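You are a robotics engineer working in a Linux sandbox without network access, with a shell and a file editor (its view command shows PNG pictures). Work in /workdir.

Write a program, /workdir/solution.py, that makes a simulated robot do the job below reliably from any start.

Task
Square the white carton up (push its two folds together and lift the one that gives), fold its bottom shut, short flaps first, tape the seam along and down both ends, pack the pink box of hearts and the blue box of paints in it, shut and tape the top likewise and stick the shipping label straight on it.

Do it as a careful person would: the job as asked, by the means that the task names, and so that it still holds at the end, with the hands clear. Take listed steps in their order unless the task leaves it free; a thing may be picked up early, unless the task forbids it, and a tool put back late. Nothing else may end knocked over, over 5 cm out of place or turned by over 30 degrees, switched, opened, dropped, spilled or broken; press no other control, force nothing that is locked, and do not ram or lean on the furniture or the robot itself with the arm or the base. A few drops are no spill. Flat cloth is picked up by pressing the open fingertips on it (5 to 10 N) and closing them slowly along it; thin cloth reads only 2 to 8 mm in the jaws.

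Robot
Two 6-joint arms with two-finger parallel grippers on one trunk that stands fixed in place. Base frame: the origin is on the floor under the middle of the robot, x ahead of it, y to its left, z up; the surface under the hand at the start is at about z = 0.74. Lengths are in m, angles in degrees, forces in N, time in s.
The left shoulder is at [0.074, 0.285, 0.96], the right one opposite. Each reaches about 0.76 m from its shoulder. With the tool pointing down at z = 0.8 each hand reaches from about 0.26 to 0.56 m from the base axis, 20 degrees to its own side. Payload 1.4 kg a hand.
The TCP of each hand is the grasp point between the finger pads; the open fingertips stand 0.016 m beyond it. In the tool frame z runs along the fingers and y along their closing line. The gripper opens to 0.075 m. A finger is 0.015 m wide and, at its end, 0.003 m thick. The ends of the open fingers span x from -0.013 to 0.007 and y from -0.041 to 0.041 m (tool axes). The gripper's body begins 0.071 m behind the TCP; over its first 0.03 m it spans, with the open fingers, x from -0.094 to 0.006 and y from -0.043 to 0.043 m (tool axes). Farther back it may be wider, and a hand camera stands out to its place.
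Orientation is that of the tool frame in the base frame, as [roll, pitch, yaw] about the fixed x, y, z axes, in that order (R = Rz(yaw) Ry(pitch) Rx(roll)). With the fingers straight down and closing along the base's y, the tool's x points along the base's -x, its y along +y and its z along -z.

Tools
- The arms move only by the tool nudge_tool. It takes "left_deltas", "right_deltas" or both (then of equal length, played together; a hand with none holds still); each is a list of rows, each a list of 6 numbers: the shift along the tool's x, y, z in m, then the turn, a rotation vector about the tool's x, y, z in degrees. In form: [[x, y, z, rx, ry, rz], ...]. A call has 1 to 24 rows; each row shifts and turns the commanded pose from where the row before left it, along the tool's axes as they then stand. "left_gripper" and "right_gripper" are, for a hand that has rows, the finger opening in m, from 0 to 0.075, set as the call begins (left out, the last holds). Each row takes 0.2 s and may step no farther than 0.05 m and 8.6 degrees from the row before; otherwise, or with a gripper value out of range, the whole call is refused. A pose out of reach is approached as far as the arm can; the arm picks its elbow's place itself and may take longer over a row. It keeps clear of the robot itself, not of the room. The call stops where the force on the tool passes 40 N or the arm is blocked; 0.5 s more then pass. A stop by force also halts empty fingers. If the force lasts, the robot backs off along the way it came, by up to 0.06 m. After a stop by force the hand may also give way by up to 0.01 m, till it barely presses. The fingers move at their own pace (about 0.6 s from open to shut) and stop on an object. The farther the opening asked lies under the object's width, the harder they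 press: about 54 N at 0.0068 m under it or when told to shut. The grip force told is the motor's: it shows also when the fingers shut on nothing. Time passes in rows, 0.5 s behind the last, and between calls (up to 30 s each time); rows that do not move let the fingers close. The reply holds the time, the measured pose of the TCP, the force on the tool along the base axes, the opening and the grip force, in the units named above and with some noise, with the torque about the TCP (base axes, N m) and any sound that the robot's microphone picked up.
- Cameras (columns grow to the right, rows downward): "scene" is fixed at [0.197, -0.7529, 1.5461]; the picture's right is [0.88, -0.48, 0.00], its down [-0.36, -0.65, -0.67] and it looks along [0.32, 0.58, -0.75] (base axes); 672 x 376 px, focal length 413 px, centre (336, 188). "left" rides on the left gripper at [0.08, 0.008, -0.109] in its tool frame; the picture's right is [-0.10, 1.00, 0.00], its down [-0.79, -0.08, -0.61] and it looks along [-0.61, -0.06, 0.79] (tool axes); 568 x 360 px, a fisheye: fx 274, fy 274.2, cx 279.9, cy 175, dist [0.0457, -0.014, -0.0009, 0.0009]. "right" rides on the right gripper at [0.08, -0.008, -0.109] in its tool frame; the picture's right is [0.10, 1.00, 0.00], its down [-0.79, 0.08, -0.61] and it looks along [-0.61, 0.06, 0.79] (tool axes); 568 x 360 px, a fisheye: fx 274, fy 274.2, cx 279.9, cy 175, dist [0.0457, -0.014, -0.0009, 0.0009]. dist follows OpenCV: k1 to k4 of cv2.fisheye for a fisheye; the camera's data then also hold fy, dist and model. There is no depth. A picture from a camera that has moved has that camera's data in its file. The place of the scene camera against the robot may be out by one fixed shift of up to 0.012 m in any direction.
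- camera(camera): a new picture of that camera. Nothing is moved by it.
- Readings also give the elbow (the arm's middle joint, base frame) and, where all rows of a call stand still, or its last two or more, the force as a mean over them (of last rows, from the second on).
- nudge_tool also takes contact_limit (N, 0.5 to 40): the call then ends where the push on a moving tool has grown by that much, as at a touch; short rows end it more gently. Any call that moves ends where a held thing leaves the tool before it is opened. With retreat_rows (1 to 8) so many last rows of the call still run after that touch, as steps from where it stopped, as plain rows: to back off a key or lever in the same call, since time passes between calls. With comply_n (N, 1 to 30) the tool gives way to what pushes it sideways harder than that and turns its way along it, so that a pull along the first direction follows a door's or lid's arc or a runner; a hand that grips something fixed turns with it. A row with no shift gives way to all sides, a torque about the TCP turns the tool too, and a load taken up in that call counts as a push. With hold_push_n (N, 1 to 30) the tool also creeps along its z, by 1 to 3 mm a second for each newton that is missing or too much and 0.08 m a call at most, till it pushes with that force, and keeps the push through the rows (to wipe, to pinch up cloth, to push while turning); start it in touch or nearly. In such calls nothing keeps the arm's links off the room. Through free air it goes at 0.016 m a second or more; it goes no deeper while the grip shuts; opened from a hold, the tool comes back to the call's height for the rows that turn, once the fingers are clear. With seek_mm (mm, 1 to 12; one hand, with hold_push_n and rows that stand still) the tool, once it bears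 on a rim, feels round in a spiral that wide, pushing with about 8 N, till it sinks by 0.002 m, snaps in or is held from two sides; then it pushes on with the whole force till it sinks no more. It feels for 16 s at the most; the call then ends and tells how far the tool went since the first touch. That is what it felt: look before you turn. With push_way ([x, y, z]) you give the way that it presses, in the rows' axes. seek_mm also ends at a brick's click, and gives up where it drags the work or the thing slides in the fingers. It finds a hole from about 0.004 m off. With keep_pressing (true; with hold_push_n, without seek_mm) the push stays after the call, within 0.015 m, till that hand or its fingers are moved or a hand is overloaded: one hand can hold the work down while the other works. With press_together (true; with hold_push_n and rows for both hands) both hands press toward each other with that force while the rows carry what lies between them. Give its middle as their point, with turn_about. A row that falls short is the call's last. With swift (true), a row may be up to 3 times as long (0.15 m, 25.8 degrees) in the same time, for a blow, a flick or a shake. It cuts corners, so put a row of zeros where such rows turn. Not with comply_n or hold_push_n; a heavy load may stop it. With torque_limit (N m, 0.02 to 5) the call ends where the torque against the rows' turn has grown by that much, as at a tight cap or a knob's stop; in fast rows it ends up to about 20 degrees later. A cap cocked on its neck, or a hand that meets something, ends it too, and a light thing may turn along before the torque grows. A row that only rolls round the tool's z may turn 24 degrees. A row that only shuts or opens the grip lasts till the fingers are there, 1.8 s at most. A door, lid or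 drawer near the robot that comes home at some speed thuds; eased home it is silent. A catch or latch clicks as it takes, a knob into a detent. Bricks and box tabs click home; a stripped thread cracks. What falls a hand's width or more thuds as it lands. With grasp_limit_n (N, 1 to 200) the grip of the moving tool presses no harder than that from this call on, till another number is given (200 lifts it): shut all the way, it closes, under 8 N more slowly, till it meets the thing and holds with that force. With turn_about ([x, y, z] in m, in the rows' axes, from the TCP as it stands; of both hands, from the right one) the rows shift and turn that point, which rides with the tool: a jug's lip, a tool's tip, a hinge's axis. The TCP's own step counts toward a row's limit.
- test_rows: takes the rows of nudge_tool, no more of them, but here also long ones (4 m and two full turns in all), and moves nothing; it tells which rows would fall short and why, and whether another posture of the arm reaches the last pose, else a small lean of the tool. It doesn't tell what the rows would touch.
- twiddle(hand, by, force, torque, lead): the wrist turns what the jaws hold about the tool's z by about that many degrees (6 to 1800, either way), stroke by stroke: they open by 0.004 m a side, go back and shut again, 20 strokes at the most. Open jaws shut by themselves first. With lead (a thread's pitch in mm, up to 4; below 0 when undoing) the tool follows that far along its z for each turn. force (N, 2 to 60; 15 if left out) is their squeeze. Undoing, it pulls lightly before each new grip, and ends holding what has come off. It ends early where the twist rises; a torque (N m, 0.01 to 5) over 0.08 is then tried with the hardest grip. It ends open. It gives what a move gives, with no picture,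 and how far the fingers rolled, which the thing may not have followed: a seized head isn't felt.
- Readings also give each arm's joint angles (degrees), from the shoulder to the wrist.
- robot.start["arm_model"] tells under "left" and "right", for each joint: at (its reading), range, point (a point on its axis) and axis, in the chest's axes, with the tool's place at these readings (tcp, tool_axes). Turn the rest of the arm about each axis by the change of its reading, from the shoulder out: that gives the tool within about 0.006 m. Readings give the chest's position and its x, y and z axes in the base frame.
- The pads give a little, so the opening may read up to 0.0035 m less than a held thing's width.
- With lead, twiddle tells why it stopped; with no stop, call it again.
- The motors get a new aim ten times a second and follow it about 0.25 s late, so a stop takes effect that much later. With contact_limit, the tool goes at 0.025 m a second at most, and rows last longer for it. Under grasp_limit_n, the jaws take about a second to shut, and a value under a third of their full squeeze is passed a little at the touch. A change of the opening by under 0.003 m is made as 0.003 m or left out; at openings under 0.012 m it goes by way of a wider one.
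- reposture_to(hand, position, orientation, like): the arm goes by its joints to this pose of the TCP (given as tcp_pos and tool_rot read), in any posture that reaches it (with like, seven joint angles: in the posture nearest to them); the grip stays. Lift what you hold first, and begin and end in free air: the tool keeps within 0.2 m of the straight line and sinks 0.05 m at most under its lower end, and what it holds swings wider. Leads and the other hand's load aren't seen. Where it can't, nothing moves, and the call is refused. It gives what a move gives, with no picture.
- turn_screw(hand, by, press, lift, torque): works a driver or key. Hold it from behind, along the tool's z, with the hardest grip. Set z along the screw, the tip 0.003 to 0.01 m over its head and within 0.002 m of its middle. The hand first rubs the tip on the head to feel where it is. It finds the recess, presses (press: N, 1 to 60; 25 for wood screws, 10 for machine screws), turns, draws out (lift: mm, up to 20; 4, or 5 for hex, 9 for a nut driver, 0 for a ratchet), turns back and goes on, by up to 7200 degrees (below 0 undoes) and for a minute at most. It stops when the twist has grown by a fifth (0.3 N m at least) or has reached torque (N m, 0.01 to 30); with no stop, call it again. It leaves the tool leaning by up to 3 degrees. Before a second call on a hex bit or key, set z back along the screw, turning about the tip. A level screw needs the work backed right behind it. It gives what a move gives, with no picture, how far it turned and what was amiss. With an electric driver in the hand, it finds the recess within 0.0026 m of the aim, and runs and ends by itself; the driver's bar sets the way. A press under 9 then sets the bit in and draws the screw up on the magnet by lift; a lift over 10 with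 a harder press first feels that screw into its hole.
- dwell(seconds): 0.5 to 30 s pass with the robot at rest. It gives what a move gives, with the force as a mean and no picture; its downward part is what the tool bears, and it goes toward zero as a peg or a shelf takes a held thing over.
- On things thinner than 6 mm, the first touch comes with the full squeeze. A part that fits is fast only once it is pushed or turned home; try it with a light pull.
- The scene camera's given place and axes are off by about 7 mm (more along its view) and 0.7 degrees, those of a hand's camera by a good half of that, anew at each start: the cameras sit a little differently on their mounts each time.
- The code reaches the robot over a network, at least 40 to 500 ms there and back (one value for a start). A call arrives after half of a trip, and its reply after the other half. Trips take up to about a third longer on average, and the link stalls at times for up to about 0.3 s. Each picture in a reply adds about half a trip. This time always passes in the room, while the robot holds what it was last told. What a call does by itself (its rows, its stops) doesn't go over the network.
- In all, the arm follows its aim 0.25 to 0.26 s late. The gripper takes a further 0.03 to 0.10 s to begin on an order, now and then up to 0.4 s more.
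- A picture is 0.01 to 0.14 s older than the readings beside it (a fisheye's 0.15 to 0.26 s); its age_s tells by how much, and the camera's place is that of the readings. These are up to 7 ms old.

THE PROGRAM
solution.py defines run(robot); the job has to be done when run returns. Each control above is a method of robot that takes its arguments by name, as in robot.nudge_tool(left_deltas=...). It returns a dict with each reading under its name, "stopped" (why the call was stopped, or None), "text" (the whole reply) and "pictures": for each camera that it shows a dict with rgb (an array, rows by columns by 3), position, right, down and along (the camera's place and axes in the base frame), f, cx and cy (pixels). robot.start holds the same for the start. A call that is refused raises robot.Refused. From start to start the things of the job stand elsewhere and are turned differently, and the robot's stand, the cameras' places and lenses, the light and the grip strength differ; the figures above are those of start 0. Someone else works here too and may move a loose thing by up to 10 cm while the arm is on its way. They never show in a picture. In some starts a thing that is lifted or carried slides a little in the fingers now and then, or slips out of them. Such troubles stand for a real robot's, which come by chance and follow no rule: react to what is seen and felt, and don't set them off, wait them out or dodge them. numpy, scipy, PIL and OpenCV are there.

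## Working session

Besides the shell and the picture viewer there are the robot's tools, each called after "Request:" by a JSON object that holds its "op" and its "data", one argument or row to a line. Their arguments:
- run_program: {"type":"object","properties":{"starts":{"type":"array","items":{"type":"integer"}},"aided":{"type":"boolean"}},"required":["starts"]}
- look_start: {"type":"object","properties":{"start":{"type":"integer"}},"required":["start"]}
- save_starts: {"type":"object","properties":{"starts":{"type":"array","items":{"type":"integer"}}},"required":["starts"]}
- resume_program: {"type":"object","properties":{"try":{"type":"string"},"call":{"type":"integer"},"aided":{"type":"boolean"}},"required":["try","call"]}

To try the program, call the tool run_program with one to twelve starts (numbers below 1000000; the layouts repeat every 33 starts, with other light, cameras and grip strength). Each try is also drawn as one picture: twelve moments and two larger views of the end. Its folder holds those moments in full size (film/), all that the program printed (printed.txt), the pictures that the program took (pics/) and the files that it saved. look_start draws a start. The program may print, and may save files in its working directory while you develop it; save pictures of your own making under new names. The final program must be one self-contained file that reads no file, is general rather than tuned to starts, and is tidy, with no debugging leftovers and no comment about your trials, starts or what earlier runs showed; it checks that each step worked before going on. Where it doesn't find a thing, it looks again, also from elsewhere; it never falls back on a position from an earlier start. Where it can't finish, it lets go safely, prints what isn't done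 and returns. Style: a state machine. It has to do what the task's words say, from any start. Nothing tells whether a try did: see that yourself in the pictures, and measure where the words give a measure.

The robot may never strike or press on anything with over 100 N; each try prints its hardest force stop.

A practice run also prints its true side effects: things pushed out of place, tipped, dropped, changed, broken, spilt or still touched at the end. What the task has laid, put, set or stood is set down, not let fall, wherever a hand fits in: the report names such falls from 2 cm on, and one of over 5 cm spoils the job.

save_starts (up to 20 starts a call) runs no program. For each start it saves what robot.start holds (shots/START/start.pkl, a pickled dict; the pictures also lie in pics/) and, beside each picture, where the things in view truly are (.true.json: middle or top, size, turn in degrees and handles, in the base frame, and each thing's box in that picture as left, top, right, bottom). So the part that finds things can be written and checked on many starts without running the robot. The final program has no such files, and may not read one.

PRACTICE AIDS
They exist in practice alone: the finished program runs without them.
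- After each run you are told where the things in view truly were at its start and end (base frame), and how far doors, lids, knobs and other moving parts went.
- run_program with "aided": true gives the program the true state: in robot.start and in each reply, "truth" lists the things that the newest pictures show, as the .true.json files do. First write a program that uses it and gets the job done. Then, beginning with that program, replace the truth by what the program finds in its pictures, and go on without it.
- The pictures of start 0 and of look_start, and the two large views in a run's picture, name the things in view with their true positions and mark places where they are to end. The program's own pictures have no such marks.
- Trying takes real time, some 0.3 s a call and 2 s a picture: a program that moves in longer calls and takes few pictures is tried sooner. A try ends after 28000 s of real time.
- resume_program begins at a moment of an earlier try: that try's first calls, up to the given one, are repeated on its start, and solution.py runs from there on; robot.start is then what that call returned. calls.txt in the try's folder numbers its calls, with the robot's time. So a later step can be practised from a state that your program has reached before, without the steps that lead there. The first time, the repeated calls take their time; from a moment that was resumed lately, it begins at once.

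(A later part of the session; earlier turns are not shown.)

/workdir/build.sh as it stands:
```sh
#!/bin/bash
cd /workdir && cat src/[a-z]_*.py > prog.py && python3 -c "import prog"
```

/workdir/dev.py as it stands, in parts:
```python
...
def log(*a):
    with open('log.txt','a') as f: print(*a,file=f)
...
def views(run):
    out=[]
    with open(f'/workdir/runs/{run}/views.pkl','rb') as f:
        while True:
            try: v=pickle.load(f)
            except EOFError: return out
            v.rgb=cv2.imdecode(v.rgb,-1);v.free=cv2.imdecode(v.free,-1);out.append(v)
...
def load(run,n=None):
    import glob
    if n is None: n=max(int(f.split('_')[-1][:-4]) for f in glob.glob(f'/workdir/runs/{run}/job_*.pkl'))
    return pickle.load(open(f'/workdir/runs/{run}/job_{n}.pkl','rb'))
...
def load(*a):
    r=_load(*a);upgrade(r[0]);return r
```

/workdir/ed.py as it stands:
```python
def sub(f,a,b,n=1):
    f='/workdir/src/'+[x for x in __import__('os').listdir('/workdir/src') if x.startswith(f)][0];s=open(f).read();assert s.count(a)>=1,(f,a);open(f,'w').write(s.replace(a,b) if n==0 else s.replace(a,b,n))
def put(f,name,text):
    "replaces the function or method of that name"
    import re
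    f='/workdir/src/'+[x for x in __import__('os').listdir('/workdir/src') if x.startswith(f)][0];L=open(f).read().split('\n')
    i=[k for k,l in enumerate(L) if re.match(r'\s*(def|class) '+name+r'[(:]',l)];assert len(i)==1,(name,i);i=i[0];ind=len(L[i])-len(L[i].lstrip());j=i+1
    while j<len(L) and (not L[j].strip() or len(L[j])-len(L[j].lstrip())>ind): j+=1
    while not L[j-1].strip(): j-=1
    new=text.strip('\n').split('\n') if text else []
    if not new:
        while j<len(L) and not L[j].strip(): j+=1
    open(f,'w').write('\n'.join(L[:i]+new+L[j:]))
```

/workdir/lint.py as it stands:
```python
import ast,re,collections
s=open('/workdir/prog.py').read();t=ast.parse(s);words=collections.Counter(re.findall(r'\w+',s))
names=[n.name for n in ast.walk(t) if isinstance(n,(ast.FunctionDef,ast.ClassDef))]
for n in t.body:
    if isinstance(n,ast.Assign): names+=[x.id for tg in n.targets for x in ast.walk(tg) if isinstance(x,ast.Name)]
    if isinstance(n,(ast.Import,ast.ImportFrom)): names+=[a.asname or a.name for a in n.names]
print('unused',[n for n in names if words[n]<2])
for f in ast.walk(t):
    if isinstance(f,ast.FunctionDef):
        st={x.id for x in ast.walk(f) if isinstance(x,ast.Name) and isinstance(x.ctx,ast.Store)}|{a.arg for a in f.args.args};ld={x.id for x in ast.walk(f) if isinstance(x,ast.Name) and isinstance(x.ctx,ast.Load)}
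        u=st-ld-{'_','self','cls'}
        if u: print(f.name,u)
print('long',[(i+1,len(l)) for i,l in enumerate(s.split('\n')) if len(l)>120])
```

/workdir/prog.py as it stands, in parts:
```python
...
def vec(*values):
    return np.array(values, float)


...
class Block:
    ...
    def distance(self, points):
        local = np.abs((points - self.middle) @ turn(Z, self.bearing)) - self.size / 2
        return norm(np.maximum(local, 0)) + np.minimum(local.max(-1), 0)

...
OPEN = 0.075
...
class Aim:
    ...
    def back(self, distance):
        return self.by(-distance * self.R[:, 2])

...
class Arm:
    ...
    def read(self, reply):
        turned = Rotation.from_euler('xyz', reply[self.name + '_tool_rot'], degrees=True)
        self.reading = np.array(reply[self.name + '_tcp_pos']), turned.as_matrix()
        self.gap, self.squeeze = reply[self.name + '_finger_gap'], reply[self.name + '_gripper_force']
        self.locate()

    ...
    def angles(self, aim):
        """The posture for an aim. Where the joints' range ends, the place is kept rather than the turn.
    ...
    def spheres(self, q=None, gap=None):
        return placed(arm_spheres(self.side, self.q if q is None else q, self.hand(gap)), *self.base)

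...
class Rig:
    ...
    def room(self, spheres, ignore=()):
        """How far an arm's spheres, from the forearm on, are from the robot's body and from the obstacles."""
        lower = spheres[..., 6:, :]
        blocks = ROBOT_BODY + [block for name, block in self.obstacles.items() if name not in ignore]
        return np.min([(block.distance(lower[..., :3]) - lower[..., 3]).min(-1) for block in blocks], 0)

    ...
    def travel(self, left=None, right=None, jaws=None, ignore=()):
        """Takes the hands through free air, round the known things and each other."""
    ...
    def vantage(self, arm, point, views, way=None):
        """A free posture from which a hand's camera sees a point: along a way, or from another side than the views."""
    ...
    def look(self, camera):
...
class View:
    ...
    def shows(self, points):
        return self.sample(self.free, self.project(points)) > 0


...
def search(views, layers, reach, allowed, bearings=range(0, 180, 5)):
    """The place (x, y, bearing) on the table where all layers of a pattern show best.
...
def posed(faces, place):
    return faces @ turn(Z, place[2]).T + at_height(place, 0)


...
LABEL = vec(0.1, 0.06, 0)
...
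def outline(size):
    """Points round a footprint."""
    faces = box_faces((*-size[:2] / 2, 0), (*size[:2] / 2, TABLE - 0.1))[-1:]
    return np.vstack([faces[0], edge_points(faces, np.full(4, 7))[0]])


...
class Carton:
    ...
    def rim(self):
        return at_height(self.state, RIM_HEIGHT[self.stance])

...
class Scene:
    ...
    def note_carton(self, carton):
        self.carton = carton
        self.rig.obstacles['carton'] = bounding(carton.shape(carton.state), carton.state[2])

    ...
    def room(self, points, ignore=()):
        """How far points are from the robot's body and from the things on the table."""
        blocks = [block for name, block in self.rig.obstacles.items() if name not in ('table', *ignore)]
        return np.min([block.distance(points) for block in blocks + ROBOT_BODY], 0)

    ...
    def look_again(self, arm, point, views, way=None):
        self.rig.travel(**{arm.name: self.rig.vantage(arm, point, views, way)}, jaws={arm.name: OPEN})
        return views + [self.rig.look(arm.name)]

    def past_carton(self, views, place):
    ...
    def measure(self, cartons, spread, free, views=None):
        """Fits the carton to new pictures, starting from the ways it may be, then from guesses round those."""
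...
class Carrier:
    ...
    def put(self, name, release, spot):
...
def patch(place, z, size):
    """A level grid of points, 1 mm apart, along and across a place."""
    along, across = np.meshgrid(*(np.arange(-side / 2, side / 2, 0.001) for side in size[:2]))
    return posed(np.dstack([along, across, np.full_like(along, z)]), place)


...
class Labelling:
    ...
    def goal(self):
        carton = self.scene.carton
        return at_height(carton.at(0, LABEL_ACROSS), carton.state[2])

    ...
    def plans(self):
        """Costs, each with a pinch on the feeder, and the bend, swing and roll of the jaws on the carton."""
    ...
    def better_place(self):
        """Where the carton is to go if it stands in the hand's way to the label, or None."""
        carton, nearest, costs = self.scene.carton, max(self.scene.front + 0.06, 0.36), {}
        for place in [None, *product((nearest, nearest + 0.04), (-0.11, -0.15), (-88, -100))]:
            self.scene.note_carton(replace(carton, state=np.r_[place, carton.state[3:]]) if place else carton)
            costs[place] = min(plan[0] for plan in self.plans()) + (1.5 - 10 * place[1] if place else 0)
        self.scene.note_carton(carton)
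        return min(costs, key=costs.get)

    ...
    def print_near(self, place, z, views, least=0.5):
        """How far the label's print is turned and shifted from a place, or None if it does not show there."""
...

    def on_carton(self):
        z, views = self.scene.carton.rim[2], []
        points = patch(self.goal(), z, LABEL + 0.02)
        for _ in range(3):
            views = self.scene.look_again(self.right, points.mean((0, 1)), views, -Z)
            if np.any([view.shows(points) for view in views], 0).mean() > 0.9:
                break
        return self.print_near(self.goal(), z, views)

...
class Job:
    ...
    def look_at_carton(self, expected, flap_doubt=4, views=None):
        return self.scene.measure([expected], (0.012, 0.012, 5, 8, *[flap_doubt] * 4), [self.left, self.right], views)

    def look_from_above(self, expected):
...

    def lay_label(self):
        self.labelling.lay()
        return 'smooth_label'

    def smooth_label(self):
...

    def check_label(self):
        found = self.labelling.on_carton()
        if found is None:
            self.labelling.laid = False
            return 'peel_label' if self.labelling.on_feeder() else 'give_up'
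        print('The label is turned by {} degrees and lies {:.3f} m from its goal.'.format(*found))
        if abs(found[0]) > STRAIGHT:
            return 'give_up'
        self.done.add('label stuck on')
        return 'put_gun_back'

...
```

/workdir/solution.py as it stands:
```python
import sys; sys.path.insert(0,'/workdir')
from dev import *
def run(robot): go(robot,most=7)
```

```bash
cd /workdir && sed -n 672,712p runs/124_start134/log.txt | cut -c1-200; cat > t75.py <<'E'
from dev import *
import glob,re
seen={}
for f in sorted(glob.glob('runs/1[12]*/log.txt')):
    m=re.search(r'== #(\d+) \d+s peel_label',open(f).read())
    if m:
        run=f.split('/')[1];seen[int(run.split('start')[1])%33]=(run,int(m[1]))
def pen(job):
    L=job.labelling;a=job.left
    best=min(L.plans(),key=lambda p:p[0]);sp=a.spheres(np.array([a.angles(x) for x in (best[1],best[1].back(0.045))]),0.03)
    return round(best[0],1),best[2],round((job.rig.obstacles['carton'].distance(sp[...,:3])-sp[...,3]).min()*1e3)
rng=np.random.default_rng(0)
for lay,(run,n) in sorted(seen.items()):
    try: job,st,T=load(run,n)
    except Exception as e: print(lay,run,e);continue
    sc=job.scene;c=sc.carton;o=[pen(job)];place=job.labelling.better_place()
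    if place:
        for k in range(4):
            sc.note_carton(replace(c,state=np.r_[vec(*place)+rng.normal(size=3)*[0.004,0.004,1.5],c.state[3:]]));o.append((pen(job),job.labelling.better_place() is not None))
        o.append(round(1e3*sc.room(posed(outline(vec(0.21,0.15)),vec(*place)),['carton']).min()))
    print(lay,run,c.state[:3],sc.places['label'],place,o,flush=True)
E
python3 - <<'E'
import sys; sys.path.insert(0,'/workdir')
from ed import *
sub('k',"(-0.11, -0.15), (-88, -100))","(-0.11, -0.15), (-76, -88, -100))")
E
./build.sh; time python3 t75.py
```

```text
== #577 1103s peel_label
#579 1118s shift/tumble:2346 l e[-1 -1 0] 1d F[0 1 0] R3 g0 r e[1 -1 0] 0d F[0 1 0] R4 g0 |526 -79 792 y-86 t90 L607 -2 815 y-60 t0 z[0.814, 0.816]
#580 1119s shift/tumble:2347 l e[0 0 0] 1d F[0 0 1] R3 g0 r e[2 0 -2] 1d F[-1 -1 1] R4 g0 |526 -79 792 y-86 t90 L607 -2 815 y-60 t0 z[0.814, 0.816]
#581 1120s shift/tumble:2347 l e[1 -1 2] 1d F[-1 1 0] R1 g0 r e[0 -1 1] 0d F[0 0 0] R4 g0 |526 -79 792 y-86 t90 L607 -2 815 y-60 t0 z[0.814, 0.816]
#582 1122s shift/tumble:2349 l e[-4 1 1] 1d F[0 -3 0] R7 g0 r e[-5 -1 -1] 2d F[1 5 -1] R7 g0 |525 -76 792 y-87 t90 L607 -2 815 y-60 t0 z[0.814, 0.816]
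#583 1123s shift/tumble:2349 l e[-3 0 1] 1d F[0 -7 1] R11 g0 r e[-6 0 -3] 2d F[0 8 0] R7 g0 |526 -77 792 y-87 t90 L607 -2 815 y-60 t0 z[0.814, 0.816]
#584 1124s shift/tumble:2354 l e[-3 1 -12] 2d F[0 -7 2] R8 g0 r e[-2 1 -8] 0d F[-2 6 2] R7 g0 |528 -75 796 y-86 t90 L607 -2 815 y-60 t0 z[0.814, 0.816]
#585 1126s shift/tumble:2356 l e[-4 2 -13] 2d F[0 -7 2] R9 g0 r e[-4 1 -5] 1d F[-1 7 1] R6 g0 |477 -142 798 y-88 t90 L607 -2 815 y-60 t0 z[0.814, 0.816]
#586 1128s shift/tumble:2358 l e[-5 2 -10] 2d F[0 -6 2] R7 g0 r e[3 1 0] 1d F[-1 6 2] R6 g0 |479 -141 799 y-86 t90 L607 -2 815 y-60 t0 z[0.814, 0.816]
#587 1129s shift/tumble:2358 l e[-4 -1 8] 2d F[1 -7 -1] R12 g0 r e[-1 -2 4] 2d F[0 10 -1] R9 g0 |478 -144 792 y-87 t90 L607 -2 815 y-60 t0 z[0.814, 0.816]
#588 1130s shift/tumble:2359 l e[-2 -1 -7] 1d F[0 1 1] R4 g0 r e[4 -1 -3] 1d F[-1 0 1] R5 g0 |478 -144 792 y-87 t90 L607 -2 815 y-60 t0 z[0.814, 0.816]
#589 1132s shift/tumble:2360 l e[-1 -1 -2] 1d F[0 0 0] R3 g0 r e[0 0 -5] 1d F[-1 0 0] R4 g0 |478 -144 792 y-87 t90 L607 -2 815 y-60 t0 z[0.814, 0.816]
#590 pic scene measure/pictures:1640
#591 pic left measure/pictures:1640
#592 pic right measure/pictures:1640
   fit card slr s0.79 [403, -152, -88, 90, 90, 90, 87, 90] +- [0.3, 0.9, 0.3, 0.7]
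== #592 1132s peel_label
#593 1139s peel_label/peel:2784 r e[-2 0 -2] 0d F[0 0 0] R3 g0 |478 -144 792 y-87 t90 L607 -2 815 y-60 t0 z[0.814, 0.816]
#594 1143s hover/look_again:1644 l e[0 -1 2] 0d F[0 0 0] R6 g75 |478 -144 792 y-87 t90 L607 -2 815 y-60 t0 z[0.814, 0.816]
#595 pic left hover/look_again:1645
#596 1148s hover/look_again:1644 l e[1 -2 -4] 1d F[0 0 2] R2 g75 |478 -144 792 y-87 t90 L607 -2 815 y-60 t0 z[0.814, 0.816]
#597 pic left hover/look_again:1645
   fit white ll s0.68 [606, -8, 30] +- [0.9, 0.9, 1.5]
   fit white ll s0.69 [606, -8, 29] +- [0.9, 0.9, 1.5]
#599 1156s approach/hover:2779 l e[-3 -5 -2] 2d F[1 1 1] R7 g30 |493 -166 792 y-92 t90 L607 -2 815 y-60 t0 z[0.814, 0.816]
#600 pic scene find/pictures:1640
#601 pic left find/pictures:1640
#602 pic right find/pictures:1640
   fit white slr s0.82 [601, -8, 31] +- [1.9, 1.3, 1.6]
   fit white slr s0.82 [601, -8, 30] +- [1.9, 1.3, 1.6]
#603 1158s peel_label/peel:2787 l e[-3 -7 2] 1d F[2 0 0] R5 g30 |513 -170 792 y-95 t90 L607 -2 815 y-60 t0 z[0.814, 0.816]
#604 1160s peel_label/peel:2787 l e[-2 -6 2] 1d F[2 1 -1] R3 g30 |513 -170 792 y-95 t90 L607 -2 815 y-60 t0 z[0.814, 0.816]
#605 1161s peel_label/peel:2788 l e[1 -3 9] 2d F[2 1 -1] R6 g30 |537 -172 792 y-102 t90 L607 -2 815 y-60 t0 z[0.814, 0.816]
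#606 1162s peel_label/peel:2788 l e[1 -3 8] 2d F[2 1 -2] R5 g30 |537 -172 792 y-102 t90 L607 -2 815 y-60 t0 z[0.814, 0.816]
#607 1163s peel_label/peel:2789 l e[0 -4 8] 2d F[3 1 -2] R5 g0 |536 -172 792 y-102 t90 L608 -2 822 y-60 t6 z[0.815, 0.829]
#608 1165s peel_label/peel:2793 l e[2 1 0] 1d F[1 1 -2] R3 g0 |536 -172 792 y-102 t90 L606 2 822 y-59 t7 z[0.815, 0.829]
#609 1166s peel_label/peel:2793 l e[1 11 -12] 2d F[1 0 -1] R4 g0 |536 -172 792 y-102 t90 L600 12 823 y-58 t9 z[0.815, 0.832]
#610 1168s peel_label/peel:2793 l e[2 11 -17] 4d F[0 0 0] R3 g0 q[44 52 101 -37 143 113] c[44 51 102 -37 144 112] T[2 -1 -2] |536 -172 792 y-102 t90 L590 8 834 y-58 t23 z[0.815, 0.853]
#611 1170s peel_label/peel:2793 l e[4 12 -18] 4d F[0 0 0] R3 g0 q[45 46 102 -31 144 113] c[46 44 103 -31 145 113] T[2 -1 -2] |536 -172 792 y-102 t90 L582 3 871 y-58 t26 z[0.849, 0.892]
#612 pic left peel_label/on_feeder:2808
== #612 1170s lay_label
0 124_start132 [  0.395  -0.089 -89.726] [  0.554   0.027 -20.975] None [(3.3, (25, -20, -90), 20)]
1 116_start100 [  0.445  -0.082 -85.538] [ 0.621  0.119 -5.488] None [(3.0, (25, -10, -90), 24)]
2 124_start134 [  0.45   -0.084 -86.721] [ 0.603 -0.006 29.648] (np.float64(0.4000000000000002), -0.15, -76) [(np.float64(17.3), (25, -20, -90), -58), ((np.float64(5.5), (25, -40, -90), 11), False), ((np.float64(5.5), (25, -40, -90), 12), False), ((np.float64(6.2), (25, -40, -90), 8), False), ((np.float64(5.5), (25, -40, -90), 14), False), 60]
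3 116_start102 [  0.448  -0.075 -84.193] [ 0.587  0.167 -0.366] None [(3.0, (25, 0, -90), 29)]
4 124_start136 [  0.443  -0.073 -84.762] [ 0.611  0.246 15.31 ] None [(np.float64(2.9), (25, 0, -90), 52)]
5 124_start137 [  0.444  -0.078 -87.339] [0.505 0.177 4.856] None [(np.float64(3.4), (25, 0, -90), 35)]
6 124_start138 [  0.413  -0.092 -88.883] [  0.562   0.016 -15.291] None [(3.7, (25, -10, -90), 9)]
7 116_start106 [  0.447  -0.078 -87.359] [  0.609   0.065 -23.566] None [(3.0, (25, -10, -90), 28)]
11 124_start143 [  0.447  -0.087 -85.712] [ 0.553  0.223 27.372] None [(np.float64(3.3), (25, 0, -90), 15)]
17 124_start149 [  0.45   -0.073 -84.034] [ 0.638  0.213 22.972] None [(np.float64(3.2), (25, -10, -90), 22)]
18 111_start84 [  0.441  -0.079 -83.492] [ 0.636  0.121 10.627] None [(3.7, (25, -10, -90), 9)]
20 124_start152 [  0.439  -0.087 -91.617] [ 0.711  0.045 -7.115] None [(np.float64(3.3), (25, 0, -90), 8)]
21 116_start120 [  0.446  -0.073 -85.115] [  0.685   0.162 -13.044] None [(2.7, (25, 0, -90), 51)]
22 124_start154 [  0.452  -0.072 -85.664] [ 0.594  0.083 11.964] None [(np.float64(4.0), (25, -20, -90), 13)]
23 124_start155 [  0.45   -0.08  -83.245] [ 0.681 -0.02  28.44 ] (0.36, -0.11, -76) [(np.float64(13.3), (25, -20, -90), -44), ((4.0, (25, -40, -90), 18), False), ((4.0, (25, -40, -90), 13), False), ((4.0, (25, -40, -90), 8), False), ((4.0, (25, -40, -90), 7), False), 112]
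25 111_start91 [  0.448  -0.08  -86.724] [0.569 0.123 1.179] None [(np.float64(3.5), (25, -10, -90), 15)]
26 124_start158 [  0.443  -0.077 -85.896] [  0.555   0.271 -25.9  ] None [(2.7, (25, 0, -90), 214)]
27 124_start159 [  0.435  -0.083 -86.967] [  0.581   0.058 -12.422] None [(np.float64(3.5), (25, -20, -90), 20)]
28 116_start127 [  0.446  -0.077 -82.348] [ 0.67   0.072 -9.132] None [(3.7, (25, -20, -90), 12)]
29 111_start95 [  0.447  -0.079 -84.659] [ 0.647  0.105 -3.769] None [(3.3, (25, -20, -90), 29)]
30 111_start96 [  0.449  -0.082 -87.123] [ 0.581  0.17  23.837] None [(np.float64(3.8), (25, -20, -90), 19)]
31 111_start97 [  0.449  -0.071 -86.74 ] [  0.567   0.107 -31.104] None [(np.float64(2.7), (25, 0, -90), 60)]
32 111_start98 [  0.451  -0.078 -87.09 ] [ 0.632  0.071 -0.148] None [(3.7, (25, -10, -90), 8)]
real	1m29.335s
user	1m29.371s
sys	0m0.060s
```

```bash
cd /workdir && python3 - <<'E'
import sys; sys.path.insert(0,'/workdir')
from ed import *
sub('g',"""        self.rig.travel(**{arm.name: self.rig.vantage(arm, point, views, way)}, jaws={arm.name: OPEN})
""","""        self.rig.travel(**{arm.name: self.rig.vantage(arm, point, views, way)},
                        jaws=None if arm.load else {arm.name: OPEN})
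""")
sub('z',"""        return self.scene.measure([expected], (0.012, 0.012, 5, 8, *[flap_doubt] * 4), [self.left, self.right], views)
""","""        free = [arm for arm in (self.left, self.right) if not arm.load]
        return self.scene.measure([expected], (0.012, 0.012, 5, 8, *[flap_doubt] * 4), free, views)
""")
sub('z',"""    def lay_label(self):
        self.labelling.lay()
""","""    def lay_label(self):
        self.look_at_carton(self.scene.carton, 2)
        self.labelling.lay()
""")
sub('z',"""    def check_label(self):
        found = self.labelling.on_carton()
""","""    def check_label(self):
        views = self.labelling.views_of_top()
        self.look_at_carton(self.scene.carton, 2, views + [self.rig.look('scene')])
        found = self.labelling.on_carton(views)
""")
put('k','on_carton','''    def views_of_top(self):
        points, views = patch(self.goal(), self.scene.carton.rim[2], LABEL + 0.02), []
        for _ in range(3):
            views = self.scene.look_again(self.right, points.mean((0, 1)), views, -Z)
            if np.any([view.shows(points) for view in views], 0).mean() > 0.9:
                break
        return views

    def on_carton(self, views):
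        return self.print_near(self.goal(), self.scene.carton.rim[2], views)
''')
E
./build.sh; python3 lint.py; grep -n "look_again" prog.py; sed -n '/def views_of_top/,/def dab/p' prog.py; ./rs 124_start134 577 "most=2"
```

```text
unused []
long []
1559:            views = self.look_again(arm, self.carton.rim - 0.04 * Z, views)
1571:            views = self.look_again(rig.left if place[1] > -0.1 else rig.right, place, [], -Z) + views
1573:            views = self.look_again(rig.left if middle[1] > (-0.3 if k % 2 else 0) else rig.right, middle, views)
1643:    def look_again(self, arm, point, views, way=None):
1671:            views = self.look_again(free[attempt % len(free)], at_height(centre, TABLE), views)
1713:            views, guesses = self.look_again(free[attempt % len(free)], middle, views), [carton] + cartons
1724:            view = self.look_again(arm, carton.rim, views, -Z)[-1] if attempt or not arm.faces(carton.rim) \
1742:                views = self.look_again(arm, points.mean((0, 1)), views, unit(-outward - 0.7 * Z))
2777:            views = scene.look_again(self.left, at_height(scene.places['label'], LABEL_HEIGHT), views)
2810:            self.scene.look_again(self.left, at_height(place, LABEL_HEIGHT), [], -Z)
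2816:            views = self.scene.look_again(self.right, points.mean((0, 1)), views, -Z)
    def views_of_top(self):
        points, views = patch(self.goal(), self.scene.carton.rim[2], LABEL + 0.02), []
        for _ in range(3):
            views = self.scene.look_again(self.right, points.mean((0, 1)), views, -Z)
            if np.any([view.shows(points) for view in views], 0).mean() > 0.9:
                break
        return views

    def on_carton(self, views):
        return self.print_near(self.goal(), self.scene.carton.rim[2], views)

    def dab(self, along):
```

Request:
{"op": "resume_program", "data": {
  "try": "124_start134",
  "call": 577,
  "aided": true
}}

```text
start 134: the program ran to its end; ended at 1295 s after 101 calls; force stops 0; side effects: none; picture: runs/125_start134/film.png
truly, at the start (base frame, m): white carton middle [0.477, -0.194, 0.742], turned -58.0 degrees; pink box of hearts middle [0.447, 0.044, 0.76], turned 173.0 degrees; white carton inside top [0.439, -0.218, 0.813], turned -58.0 degrees; blue box of paints middle [0.518, 0.235, 0.757], turned -123.0 degrees; shipping label middle [0.607, -0.002, 0.815], turned -60.0 degrees; white carton left bottom flap middle [0.391, -0.212, 0.748], turned to 0.0 degrees (shut 90.0, open 0.0); white carton front bottom flap middle [0.404, -0.24, 0.742], turned to 0.0 degrees (shut 90.0, open 0.0); white carton left wall middle [0.461, -0.168, 0.748], turned to 2.0 degrees (shut 90.0, open 0.0); white carton left top flap middle [0.531, -0.125, 0.748], turned to 0.0 degrees (shut 90.0, open 0.0); white carton front top flap middle [0.55, -0.148, 0.742], turned to 0.0 degrees (shut 90.0, open 0.0); white carton back bottom flap middle [0.478, -0.358, 0.751], turned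 to 0.0 degrees (shut 90.0, open 0.0); white carton back wall middle [0.551, -0.313, 0.751], turned to 178.0 degrees (shut 90.0, open 0.0); white carton back top flap middle [0.624, -0.267, 0.751], turned to 0.0 degrees (shut 90.0, open 0.0)
truly, at the end (base frame, m): white carton middle [0.48, -0.126, 0.792], turned -74.0 degrees; shipping label middle [0.388, -0.153, 0.845], turned -165.0 degrees; white carton right top flap middle [0.429, -0.21, 0.839], turned to 89.7 degrees (shut 90.0, open 0.0); white carton right wall middle [0.439, -0.244, 0.792], turned to 89.9 degrees (shut 90.0, open 0.0); white carton back top flap middle [0.377, -0.156, 0.843], turned to 90.1 degrees (shut 90.0, open 0.0); white carton back wall middle [0.342, -0.165, 0.792], turned to 90.1 degrees (shut 90.0, open 0.0); white carton front top flap middle [0.446, -0.136, 0.843], turned to 90.0 degrees (shut 90.0, open 0.0); white carton left top flap middle [0.393, -0.082, 0.839], turned to 89.7 degrees (shut 90.0, open 0.0); white carton left wall middle [0.384, -0.048, 0.792], turned to 89.9 degrees (shut 90.0, open 0.0); red tape gun middle [0.641, -0.585, 0.769], turned 15.0 degrees
truly, parts that move: white carton left bottom flap turns from 90 (shut) to 0 (open) degrees: 0 at the start, 0 to 128.2 on the way, 89.7 at the end; white carton front bottom flap turns from 90 (shut) to 0 (open) degrees: 0 at the start, 0 to 90.3 on the way, 90 at the end; white carton left wall turns from 90 (shut) to 0 (open) degrees: 2 at the start, 2 to 135.1 on the way, 89.9 at the end; white carton left top flap turns from 90 (shut) to 0 (open) degrees: 0 at the start, -1.1 to 102.8 on the way, 89.7 at the end; white carton front top flap turns from 90 (shut) to 0 (open) degrees: 0 at the start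, -0.9 to 90.3 on the way, 90 at the end; white carton back bottom flap turns from 90 (shut) to 0 (open) degrees: 0 at the start, 0 to 90.3 on the way, 90 at the end; white carton back wall turns from 90 (shut) to 0 (open) degrees: 178 at the start, 45 to 178 on the way, 90.1 at the end; white carton back top flap turns from 90 (shut) to 0 (open) degrees: 0 at the start, 0 to 90.3 on the way, 90.1 at the end
The label is turned by -1 degrees and lies 0.005 m from its goal.
The job is done.
```

```bash
cd /workdir && cut -c1-170 runs/125_start134/log.txt | sed -n 14,200p | grep -v "dab\|smooth/" ; cp prog.py solution.py; cp prog.py keep/v126.py
```

```text
#591 pic left measure/pictures:1640
#592 pic right measure/pictures:1640
   fit card slr s0.67 [407, -153, -76, 91, 90, 90, 86, 90] +- [0.8, 2.0, 0.5, 1.7]
   fit card slr s0.46 [432, -176, -74, 100, 90, 87, 85, 88] +- [2.7, 5.6, 0.8, 4.7]
   fit card slr s0.70 [407, -153, -76, 91, 94, 90, 85, 86] +- [0.8, 2.0, 0.5, 1.7]
#593 1140s measure/look_again:1644 l e[3 -1 2] 0d F[1 -1 0] R5 g75 |480 -126 792 y-74 t90 L607 -2 815 y-60 t0 z[0.814, 0.816]
#594 pic left measure/look_again:1646
   fit card slrl s0.82 [407, -152, -75, 90, 93, 90, 84, 86] +- [0.3, 0.5, 0.2, 0.5]
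   fit card slrl s0.83 [407, -152, -75, 90, 90, 90, 86, 87] +- [0.3, 0.5, 0.2, 0.4]
== #594 1140s peel_label
#595 1147s peel_label/peel:2785 r e[0 -1 -2] 0d F[0 0 1] R3 g0 |480 -126 792 y-74 t90 L607 -2 815 y-60 t0 z[0.814, 0.816]
#596 1150s hover/look_again:1644 l e[0 -1 0] 0d F[0 0 0] R3 g75 |480 -126 792 y-74 t90 L607 -2 815 y-60 t0 z[0.814, 0.816]
#597 pic left hover/look_again:1646
#598 1155s hover/look_again:1644 l e[0 1 4] 0d F[1 -1 0] R7 g75 |480 -126 792 y-74 t90 L607 -2 815 y-60 t0 z[0.814, 0.816]
#599 pic left hover/look_again:1646
   fit white ll s0.98 [603, -5, 30] +- [0.8, 0.7, 1.2]
   fit white ll s0.98 [603, -5, 30] +- [0.8, 0.7, 1.2]
#600 1162s approach/hover:2780 l e[-1 2 0] 0d F[1 -1 0] R1 g30 |480 -126 792 y-74 t90 L607 -2 815 y-60 t0 z[0.814, 0.816]
#601 pic scene find/pictures:1640
#602 pic left find/pictures:1640
#603 pic right find/pictures:1640
   fit white slr s0.97 [594, -8, 28] +- [1.6, 1.0, 1.4]
   fit white slr s0.97 [594, -8, 29] +- [1.6, 1.0, 1.4]
#604 1163s peel_label/peel:2788 l e[-2 -2 2] 1d F[3 -1 -1] R3 g30 |480 -126 792 y-74 t90 L607 -2 815 y-60 t0 z[0.814, 0.816]
#605 1165s peel_label/peel:2788 l e[0 0 1] 0d F[5 -2 -2] R3 g30 |480 -126 792 y-74 t90 L607 -2 815 y-60 t0 z[0.814, 0.816]
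#606 1166s peel_label/peel:2789 l e[0 -2 1] 0d F[4 -2 -2] R4 g30 |480 -126 792 y-74 t90 L607 -2 815 y-60 t0 z[0.814, 0.816]
#607 1168s peel_label/peel:2789 l e[0 -1 0] 0d F[4 -2 -1] R2 g30 |480 -126 792 y-74 t90 L607 -2 815 y-60 t0 z[0.814, 0.816]
#608 1168s peel_label/peel:2790 l e[2 -1 9] 2d F[7 -4 -3] R3 g0 |480 -126 792 y-74 t90 L609 -2 823 y-60 t2 z[0.815, 0.83]
#609 1170s peel_label/peel:2794 l e[3 1 0] 1d F[1 0 -1] R5 g0 |480 -126 792 y-74 t90 L607 -1 822 y-59 t1 z[0.815, 0.83]
#610 1172s peel_label/peel:2794 l e[1 6 -11] 1d F[0 0 0] R3 g0 |480 -126 792 y-74 t90 L600 3 824 y-59 t6 z[0.815, 0.834]
#611 1173s peel_label/peel:2794 l e[3 3 -9] 1d F[-1 0 0] R4 g0 |480 -126 792 y-74 t90 L590 -7 838 y-59 t28 z[0.815, 0.861]
#612 1176s peel_label/peel:2794 l e[4 3 -8] 1d F[-3 2 2] R4 g0 |480 -126 792 y-74 t90 L580 -14 874 y-59 t35 z[0.847, 0.902]
#613 pic left peel_label/on_feeder:2809
== #613 1176s lay_label
#614 pic scene measure/pictures:1640
#615 pic right measure/pictures:1640
   fit card sr s0.89 [407, -149, -75, 90, 90, 90, 86, 88] +- [0.3, 0.4, 0.3, 0.4]
#617 1185s lay_label/lay:2834 l e[-6 -1 2] 1d F[-1 3 0] R3 g0 |480 -126 792 y-74 t90 L383 -160 918 y-165 t36 z[0.89, 0.946]
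#618 1189s lay_label/lay:2834 r e[0 -1 -2] 1d F[0 0 1] R4 g0 |480 -126 792 y-74 t90 L383 -160 917 y-165 t36 z[0.889, 0.946]
#619 1190s lay_label/lay:2836 l e[-3 -2 2] 0d F[1 0 0] R2 g0 |480 -126 792 y-74 t90 L386 -162 889 y-165 t33 z[0.863, 0.915]
#620 1191s lay_label/lay:2836 l e[0 0 -3] 0d F[0 2 0] R2 g0 |480 -126 792 y-74 t90 L389 -160 883 y-165 t35 z[0.856, 0.91]
#621 1193s lay_label/lay:2838 l e[1 0 4] 0d F[0 1 0] R2 g0 |480 -126 792 y-74 t90 L390 -158 871 y-165 t34 z[0.845, 0.897]
#622 1195s lay_label/lay:2838 l e[1 -1 3] 0d F[0 1 0] R2 g0 |480 -126 792 y-74 t90 L389 -158 861 y-165 t18 z[0.845, 0.877]
#623 1197s lay_label/lay:2838 l e[1 -2 20] 3d F[-1 2 -3] R5 g0 |480 -126 792 y-74 t90 L388 -156 859 y-165 t16 z[0.845, 0.873]
#626 1202s lay_label/lay:2842 r e[-2 -1 -4] 0d F[-1 0 2] R2 g36 |480 -126 792 y-74 t90 L389 -155 859 y-165 t26 z[0.845, 0.873]
#629 1207s lay_label/lay:2844 l e[2 -3 13] 4d F[-1 2 -4] R8 g12 G6/-2/33/23 |480 -126 792 y-74 t90 L389 -155 857 y-165 t8 z[0.845, 0.869]
#630 1209s lay_label/lay:2845 l e[-1 -3 4] 2d F[0 2 -2] R6 g12 G23/12/41/32 |480 -126 792 y-74 t90 L388 -153 848 y-165 t7 z[0.845, 0.852]
#631 1211s lay_label/lay:2846 l e[-3 4 -12] 2d F[-1 1 0] R6 g12 |480 -126 792 y-74 t90 L388 -153 848 y-165 t7 z[0.845, 0.852]
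#632 1212s lay_label/lay:2847 r e[2 1 0] 0d F[0 0 1] R2 g36 |480 -126 792 y-74 t90 L388 -153 845 y-165 t0 z[0.845, 0.845]
#633 1217s lay_label/lay:2848 l e[3 0 2] 1d F[1 0 0] R2 g12 |480 -126 792 y-74 t90 L388 -153 845 y-165 t0 z[0.845, 0.845]
== #633 1217s smooth_label
#636 1222s smooth_label/smooth:2852 r e[0 -3 -1] 1d F[0 0 2] R2 g36 |480 -126 792 y-74 t90 L388 -153 845 y-165 t0 z[0.845, 0.845]
#639 1227s smooth_label/smooth:2852 r e[3 1 0] 0d F[0 0 2] R1 g36 |480 -126 792 y-74 t90 L388 -153 845 y-165 t0 z[0.845, 0.845]
#642 1232s smooth_label/smooth:2852 r e[4 1 -2] 0d F[0 0 2] R2 g36 |480 -126 792 y-74 t90 L388 -153 845 y-165 t0 z[0.845, 0.845]
#645 1237s smooth_label/smooth:2852 r e[-2 0 -2] 0d F[-1 0 2] R3 g36 |480 -126 792 y-74 t90 L388 -153 845 y-165 t0 z[0.845, 0.845]
#648 1242s smooth_label/smooth:2852 r e[-1 -2 -1] 0d F[0 0 2] R2 g36 |480 -126 792 y-74 t90 L388 -153 845 y-165 t0 z[0.845, 0.845]
#649 1243s smooth_label/smooth:2853 r e[-3 1 -1] 0d F[0 0 0] R1 g36 |480 -126 792 y-74 t90 L388 -153 845 y-165 t0 z[0.845, 0.845]
== #649 1243s check_label
#651 1249s views_of_top/look_again:1644 r e[0 -2 -1] 0d F[0 1 -2] R1 g75 |480 -126 792 y-74 t90 L388 -153 845 y-165 t0 z[0.845, 0.845]
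#652 pic right views_of_top/look_again:1646
#653 pic scene check_label:3056
   fit card rs s0.95 [407, -150, -75, 91, 91, 90, 85, 87] +- [0.3, 0.4, 0.2, 0.3]
== #653 1249s put_gun_back
#655 1258s hover/hover:1814 r e[0 -2 -1] 0d F[0 0 0] R2 g60 BW=90 Bt=90 Ft=90 Lt=90 Rt=90 |480 -126 792 y-74 t90
#656 pic scene find/pictures:1640
#657 pic right find/pictures:1640
   fit red sr s0.87 [418, -535, 61] +- [1.8, 3.0, 0.9]
   fit red sr s0.84 [417, -536, 61] +- [1.8, 3.0, 1.0]
#658 1260s hover/hover:1814 r e[1 -1 1] 0d F[0 0 0] R4 g60 BW=90 Bb=90 Bt=90 Ft=90 Lt=90 Rt=90 |480 -126 792 y-74 t90
#659 pic scene find/pictures:1640
#660 pic right find/pictures:1640
   fit red sr s0.99 [418, -534, 61] +- [1.6, 2.9, 0.6]
   fit red sr s0.99 [419, -534, 61] +- [1.6, 2.9, 0.6]
#661 1263s seize/go:1793 r e[-1 0 0] 0d F[0 0 -1] R1 g60 BW=90 Bb=90 Bt=90 Ft=90 Lt=90 Rt=90 |480 -126 792 y-74 t90
#662 1264s seize/go:1793 r e[-2 2 -2] 0d F[0 0 -1] R1 g60 BW=90 Bb=90 Bt=90 Ft=90 Lt=90 Rt=90 |480 -126 792 y-74 t90
#663 1265s seize/go:1793 r e[1 -2 1] 0d F[0 1 -1] R3 g60 BW=90 Bb=90 Bt=90 Ft=90 Lt=90 Rt=90 |480 -126 792 y-74 t90
#664 1266s pick/seize:1821 r e[1 -2 1] 0d F[0 1 -1] R3 g22 BW=90 Bb=90 Bt=90 Ft=90 Lt=90 Rt=90 |480 -126 792 y-74 t90
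#665 1268s seize/go:1793 r e[-3 2 -4] 0d F[0 0 1] R5 g22 H[-35 15 41][27 -3 -28] BW=90 Bb=90 Bt=90 Ft=90 Lt=90 Rt=90 |480 -126 792 y-74 t90
#666 1275s move_to/put:1838 r e[-2 2 1] 1d F[1 0 -1] R8 g22 L43/3 H[-35 21 41][27 2 -29] Lt=90 Rt=90 |480 -126 792 y-74 t90
#667 1276s let_go/go:1793 r e[0 0 5] 1d F[1 0 -1] R3 g22 H[-36 21 40][27 3 -29] Lt=90 Rt=90 |480 -126 792 y-74 t90
#668 1278s let_go/go:1793 r e[0 0 3] 1d F[1 0 -2] R9 g22 H[-36 21 41][27 3 -29] Lt=90 Rt=90 |480 -126 792 y-74 t90
#669 1279s let_go/go:1793 r e[0 0 2] 0d F[1 0 -3] R8 g22 H[-36 22 41][26 3 -29] Lt=90 Rt=90 |480 -126 792 y-74 t90
#670 1280s let_go/go:1793 r e[1 -3 1] 0d F[1 0 -2] R1 g22 Lt=90 Rt=90 |480 -126 792 y-74 t90
#671 1281s put/let_go:1835 r e[0 -5 1] 1d F[1 0 -2] R1 g60 Lt=90 Rt=90 |480 -126 792 y-74 t90
#672 1283s put/go:1793 r e[2 -1 -4] 0d F[-1 0 1] R3 g60 Lt=90 Rt=90 |480 -126 792 y-74 t90
#673 pic scene find/pictures:1640
#674 pic right find/pictures:1640
   fit red sr s0.84 [602, -617, 15] +- [2.5, 0.8, 0.6]
   fit red sr s0.83 [602, -617, 15] +- [2.5, 0.8, 0.6]
#675 1289s find/look_again:1644 r e[-1 -3 -9] 1d F[-1 1 2] R5 g75 BW=90 Bt=90 Ft=90 Lt=90 Rt=90 |480 -126 792 y-74 t90
#676 pic right find/look_again:1646
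   fit red srr s0.92 [592, -620, 14] +- [0.7, 0.4, 0.4]
   fit red srr s0.92 [592, -620, 14] +- [0.7, 0.4, 0.4]
== #676 1289s put_gun_back
== #676 1289s finish
#677 1291s finish/draw_back:616 l e[0 0 0] 0d F[0 0 0] R2 g12 r e[-1 -1 -1] 0d F[0 0 0] R2 g75 BW=90 Bt=90 Ft=90 Lt=90 Rt=90 |480 -126 792 y-74 t90
#678 1295s finish:3078 l e[1 -1 1] 0d F[0 0 0] R3 g75 r e[-2 2 1] 1d F[0 0 -1] R3 g75 BW=90 Bt=90 Ft=90 Lt=90 Rt=90 |480 -126 792 y-74 t90
```

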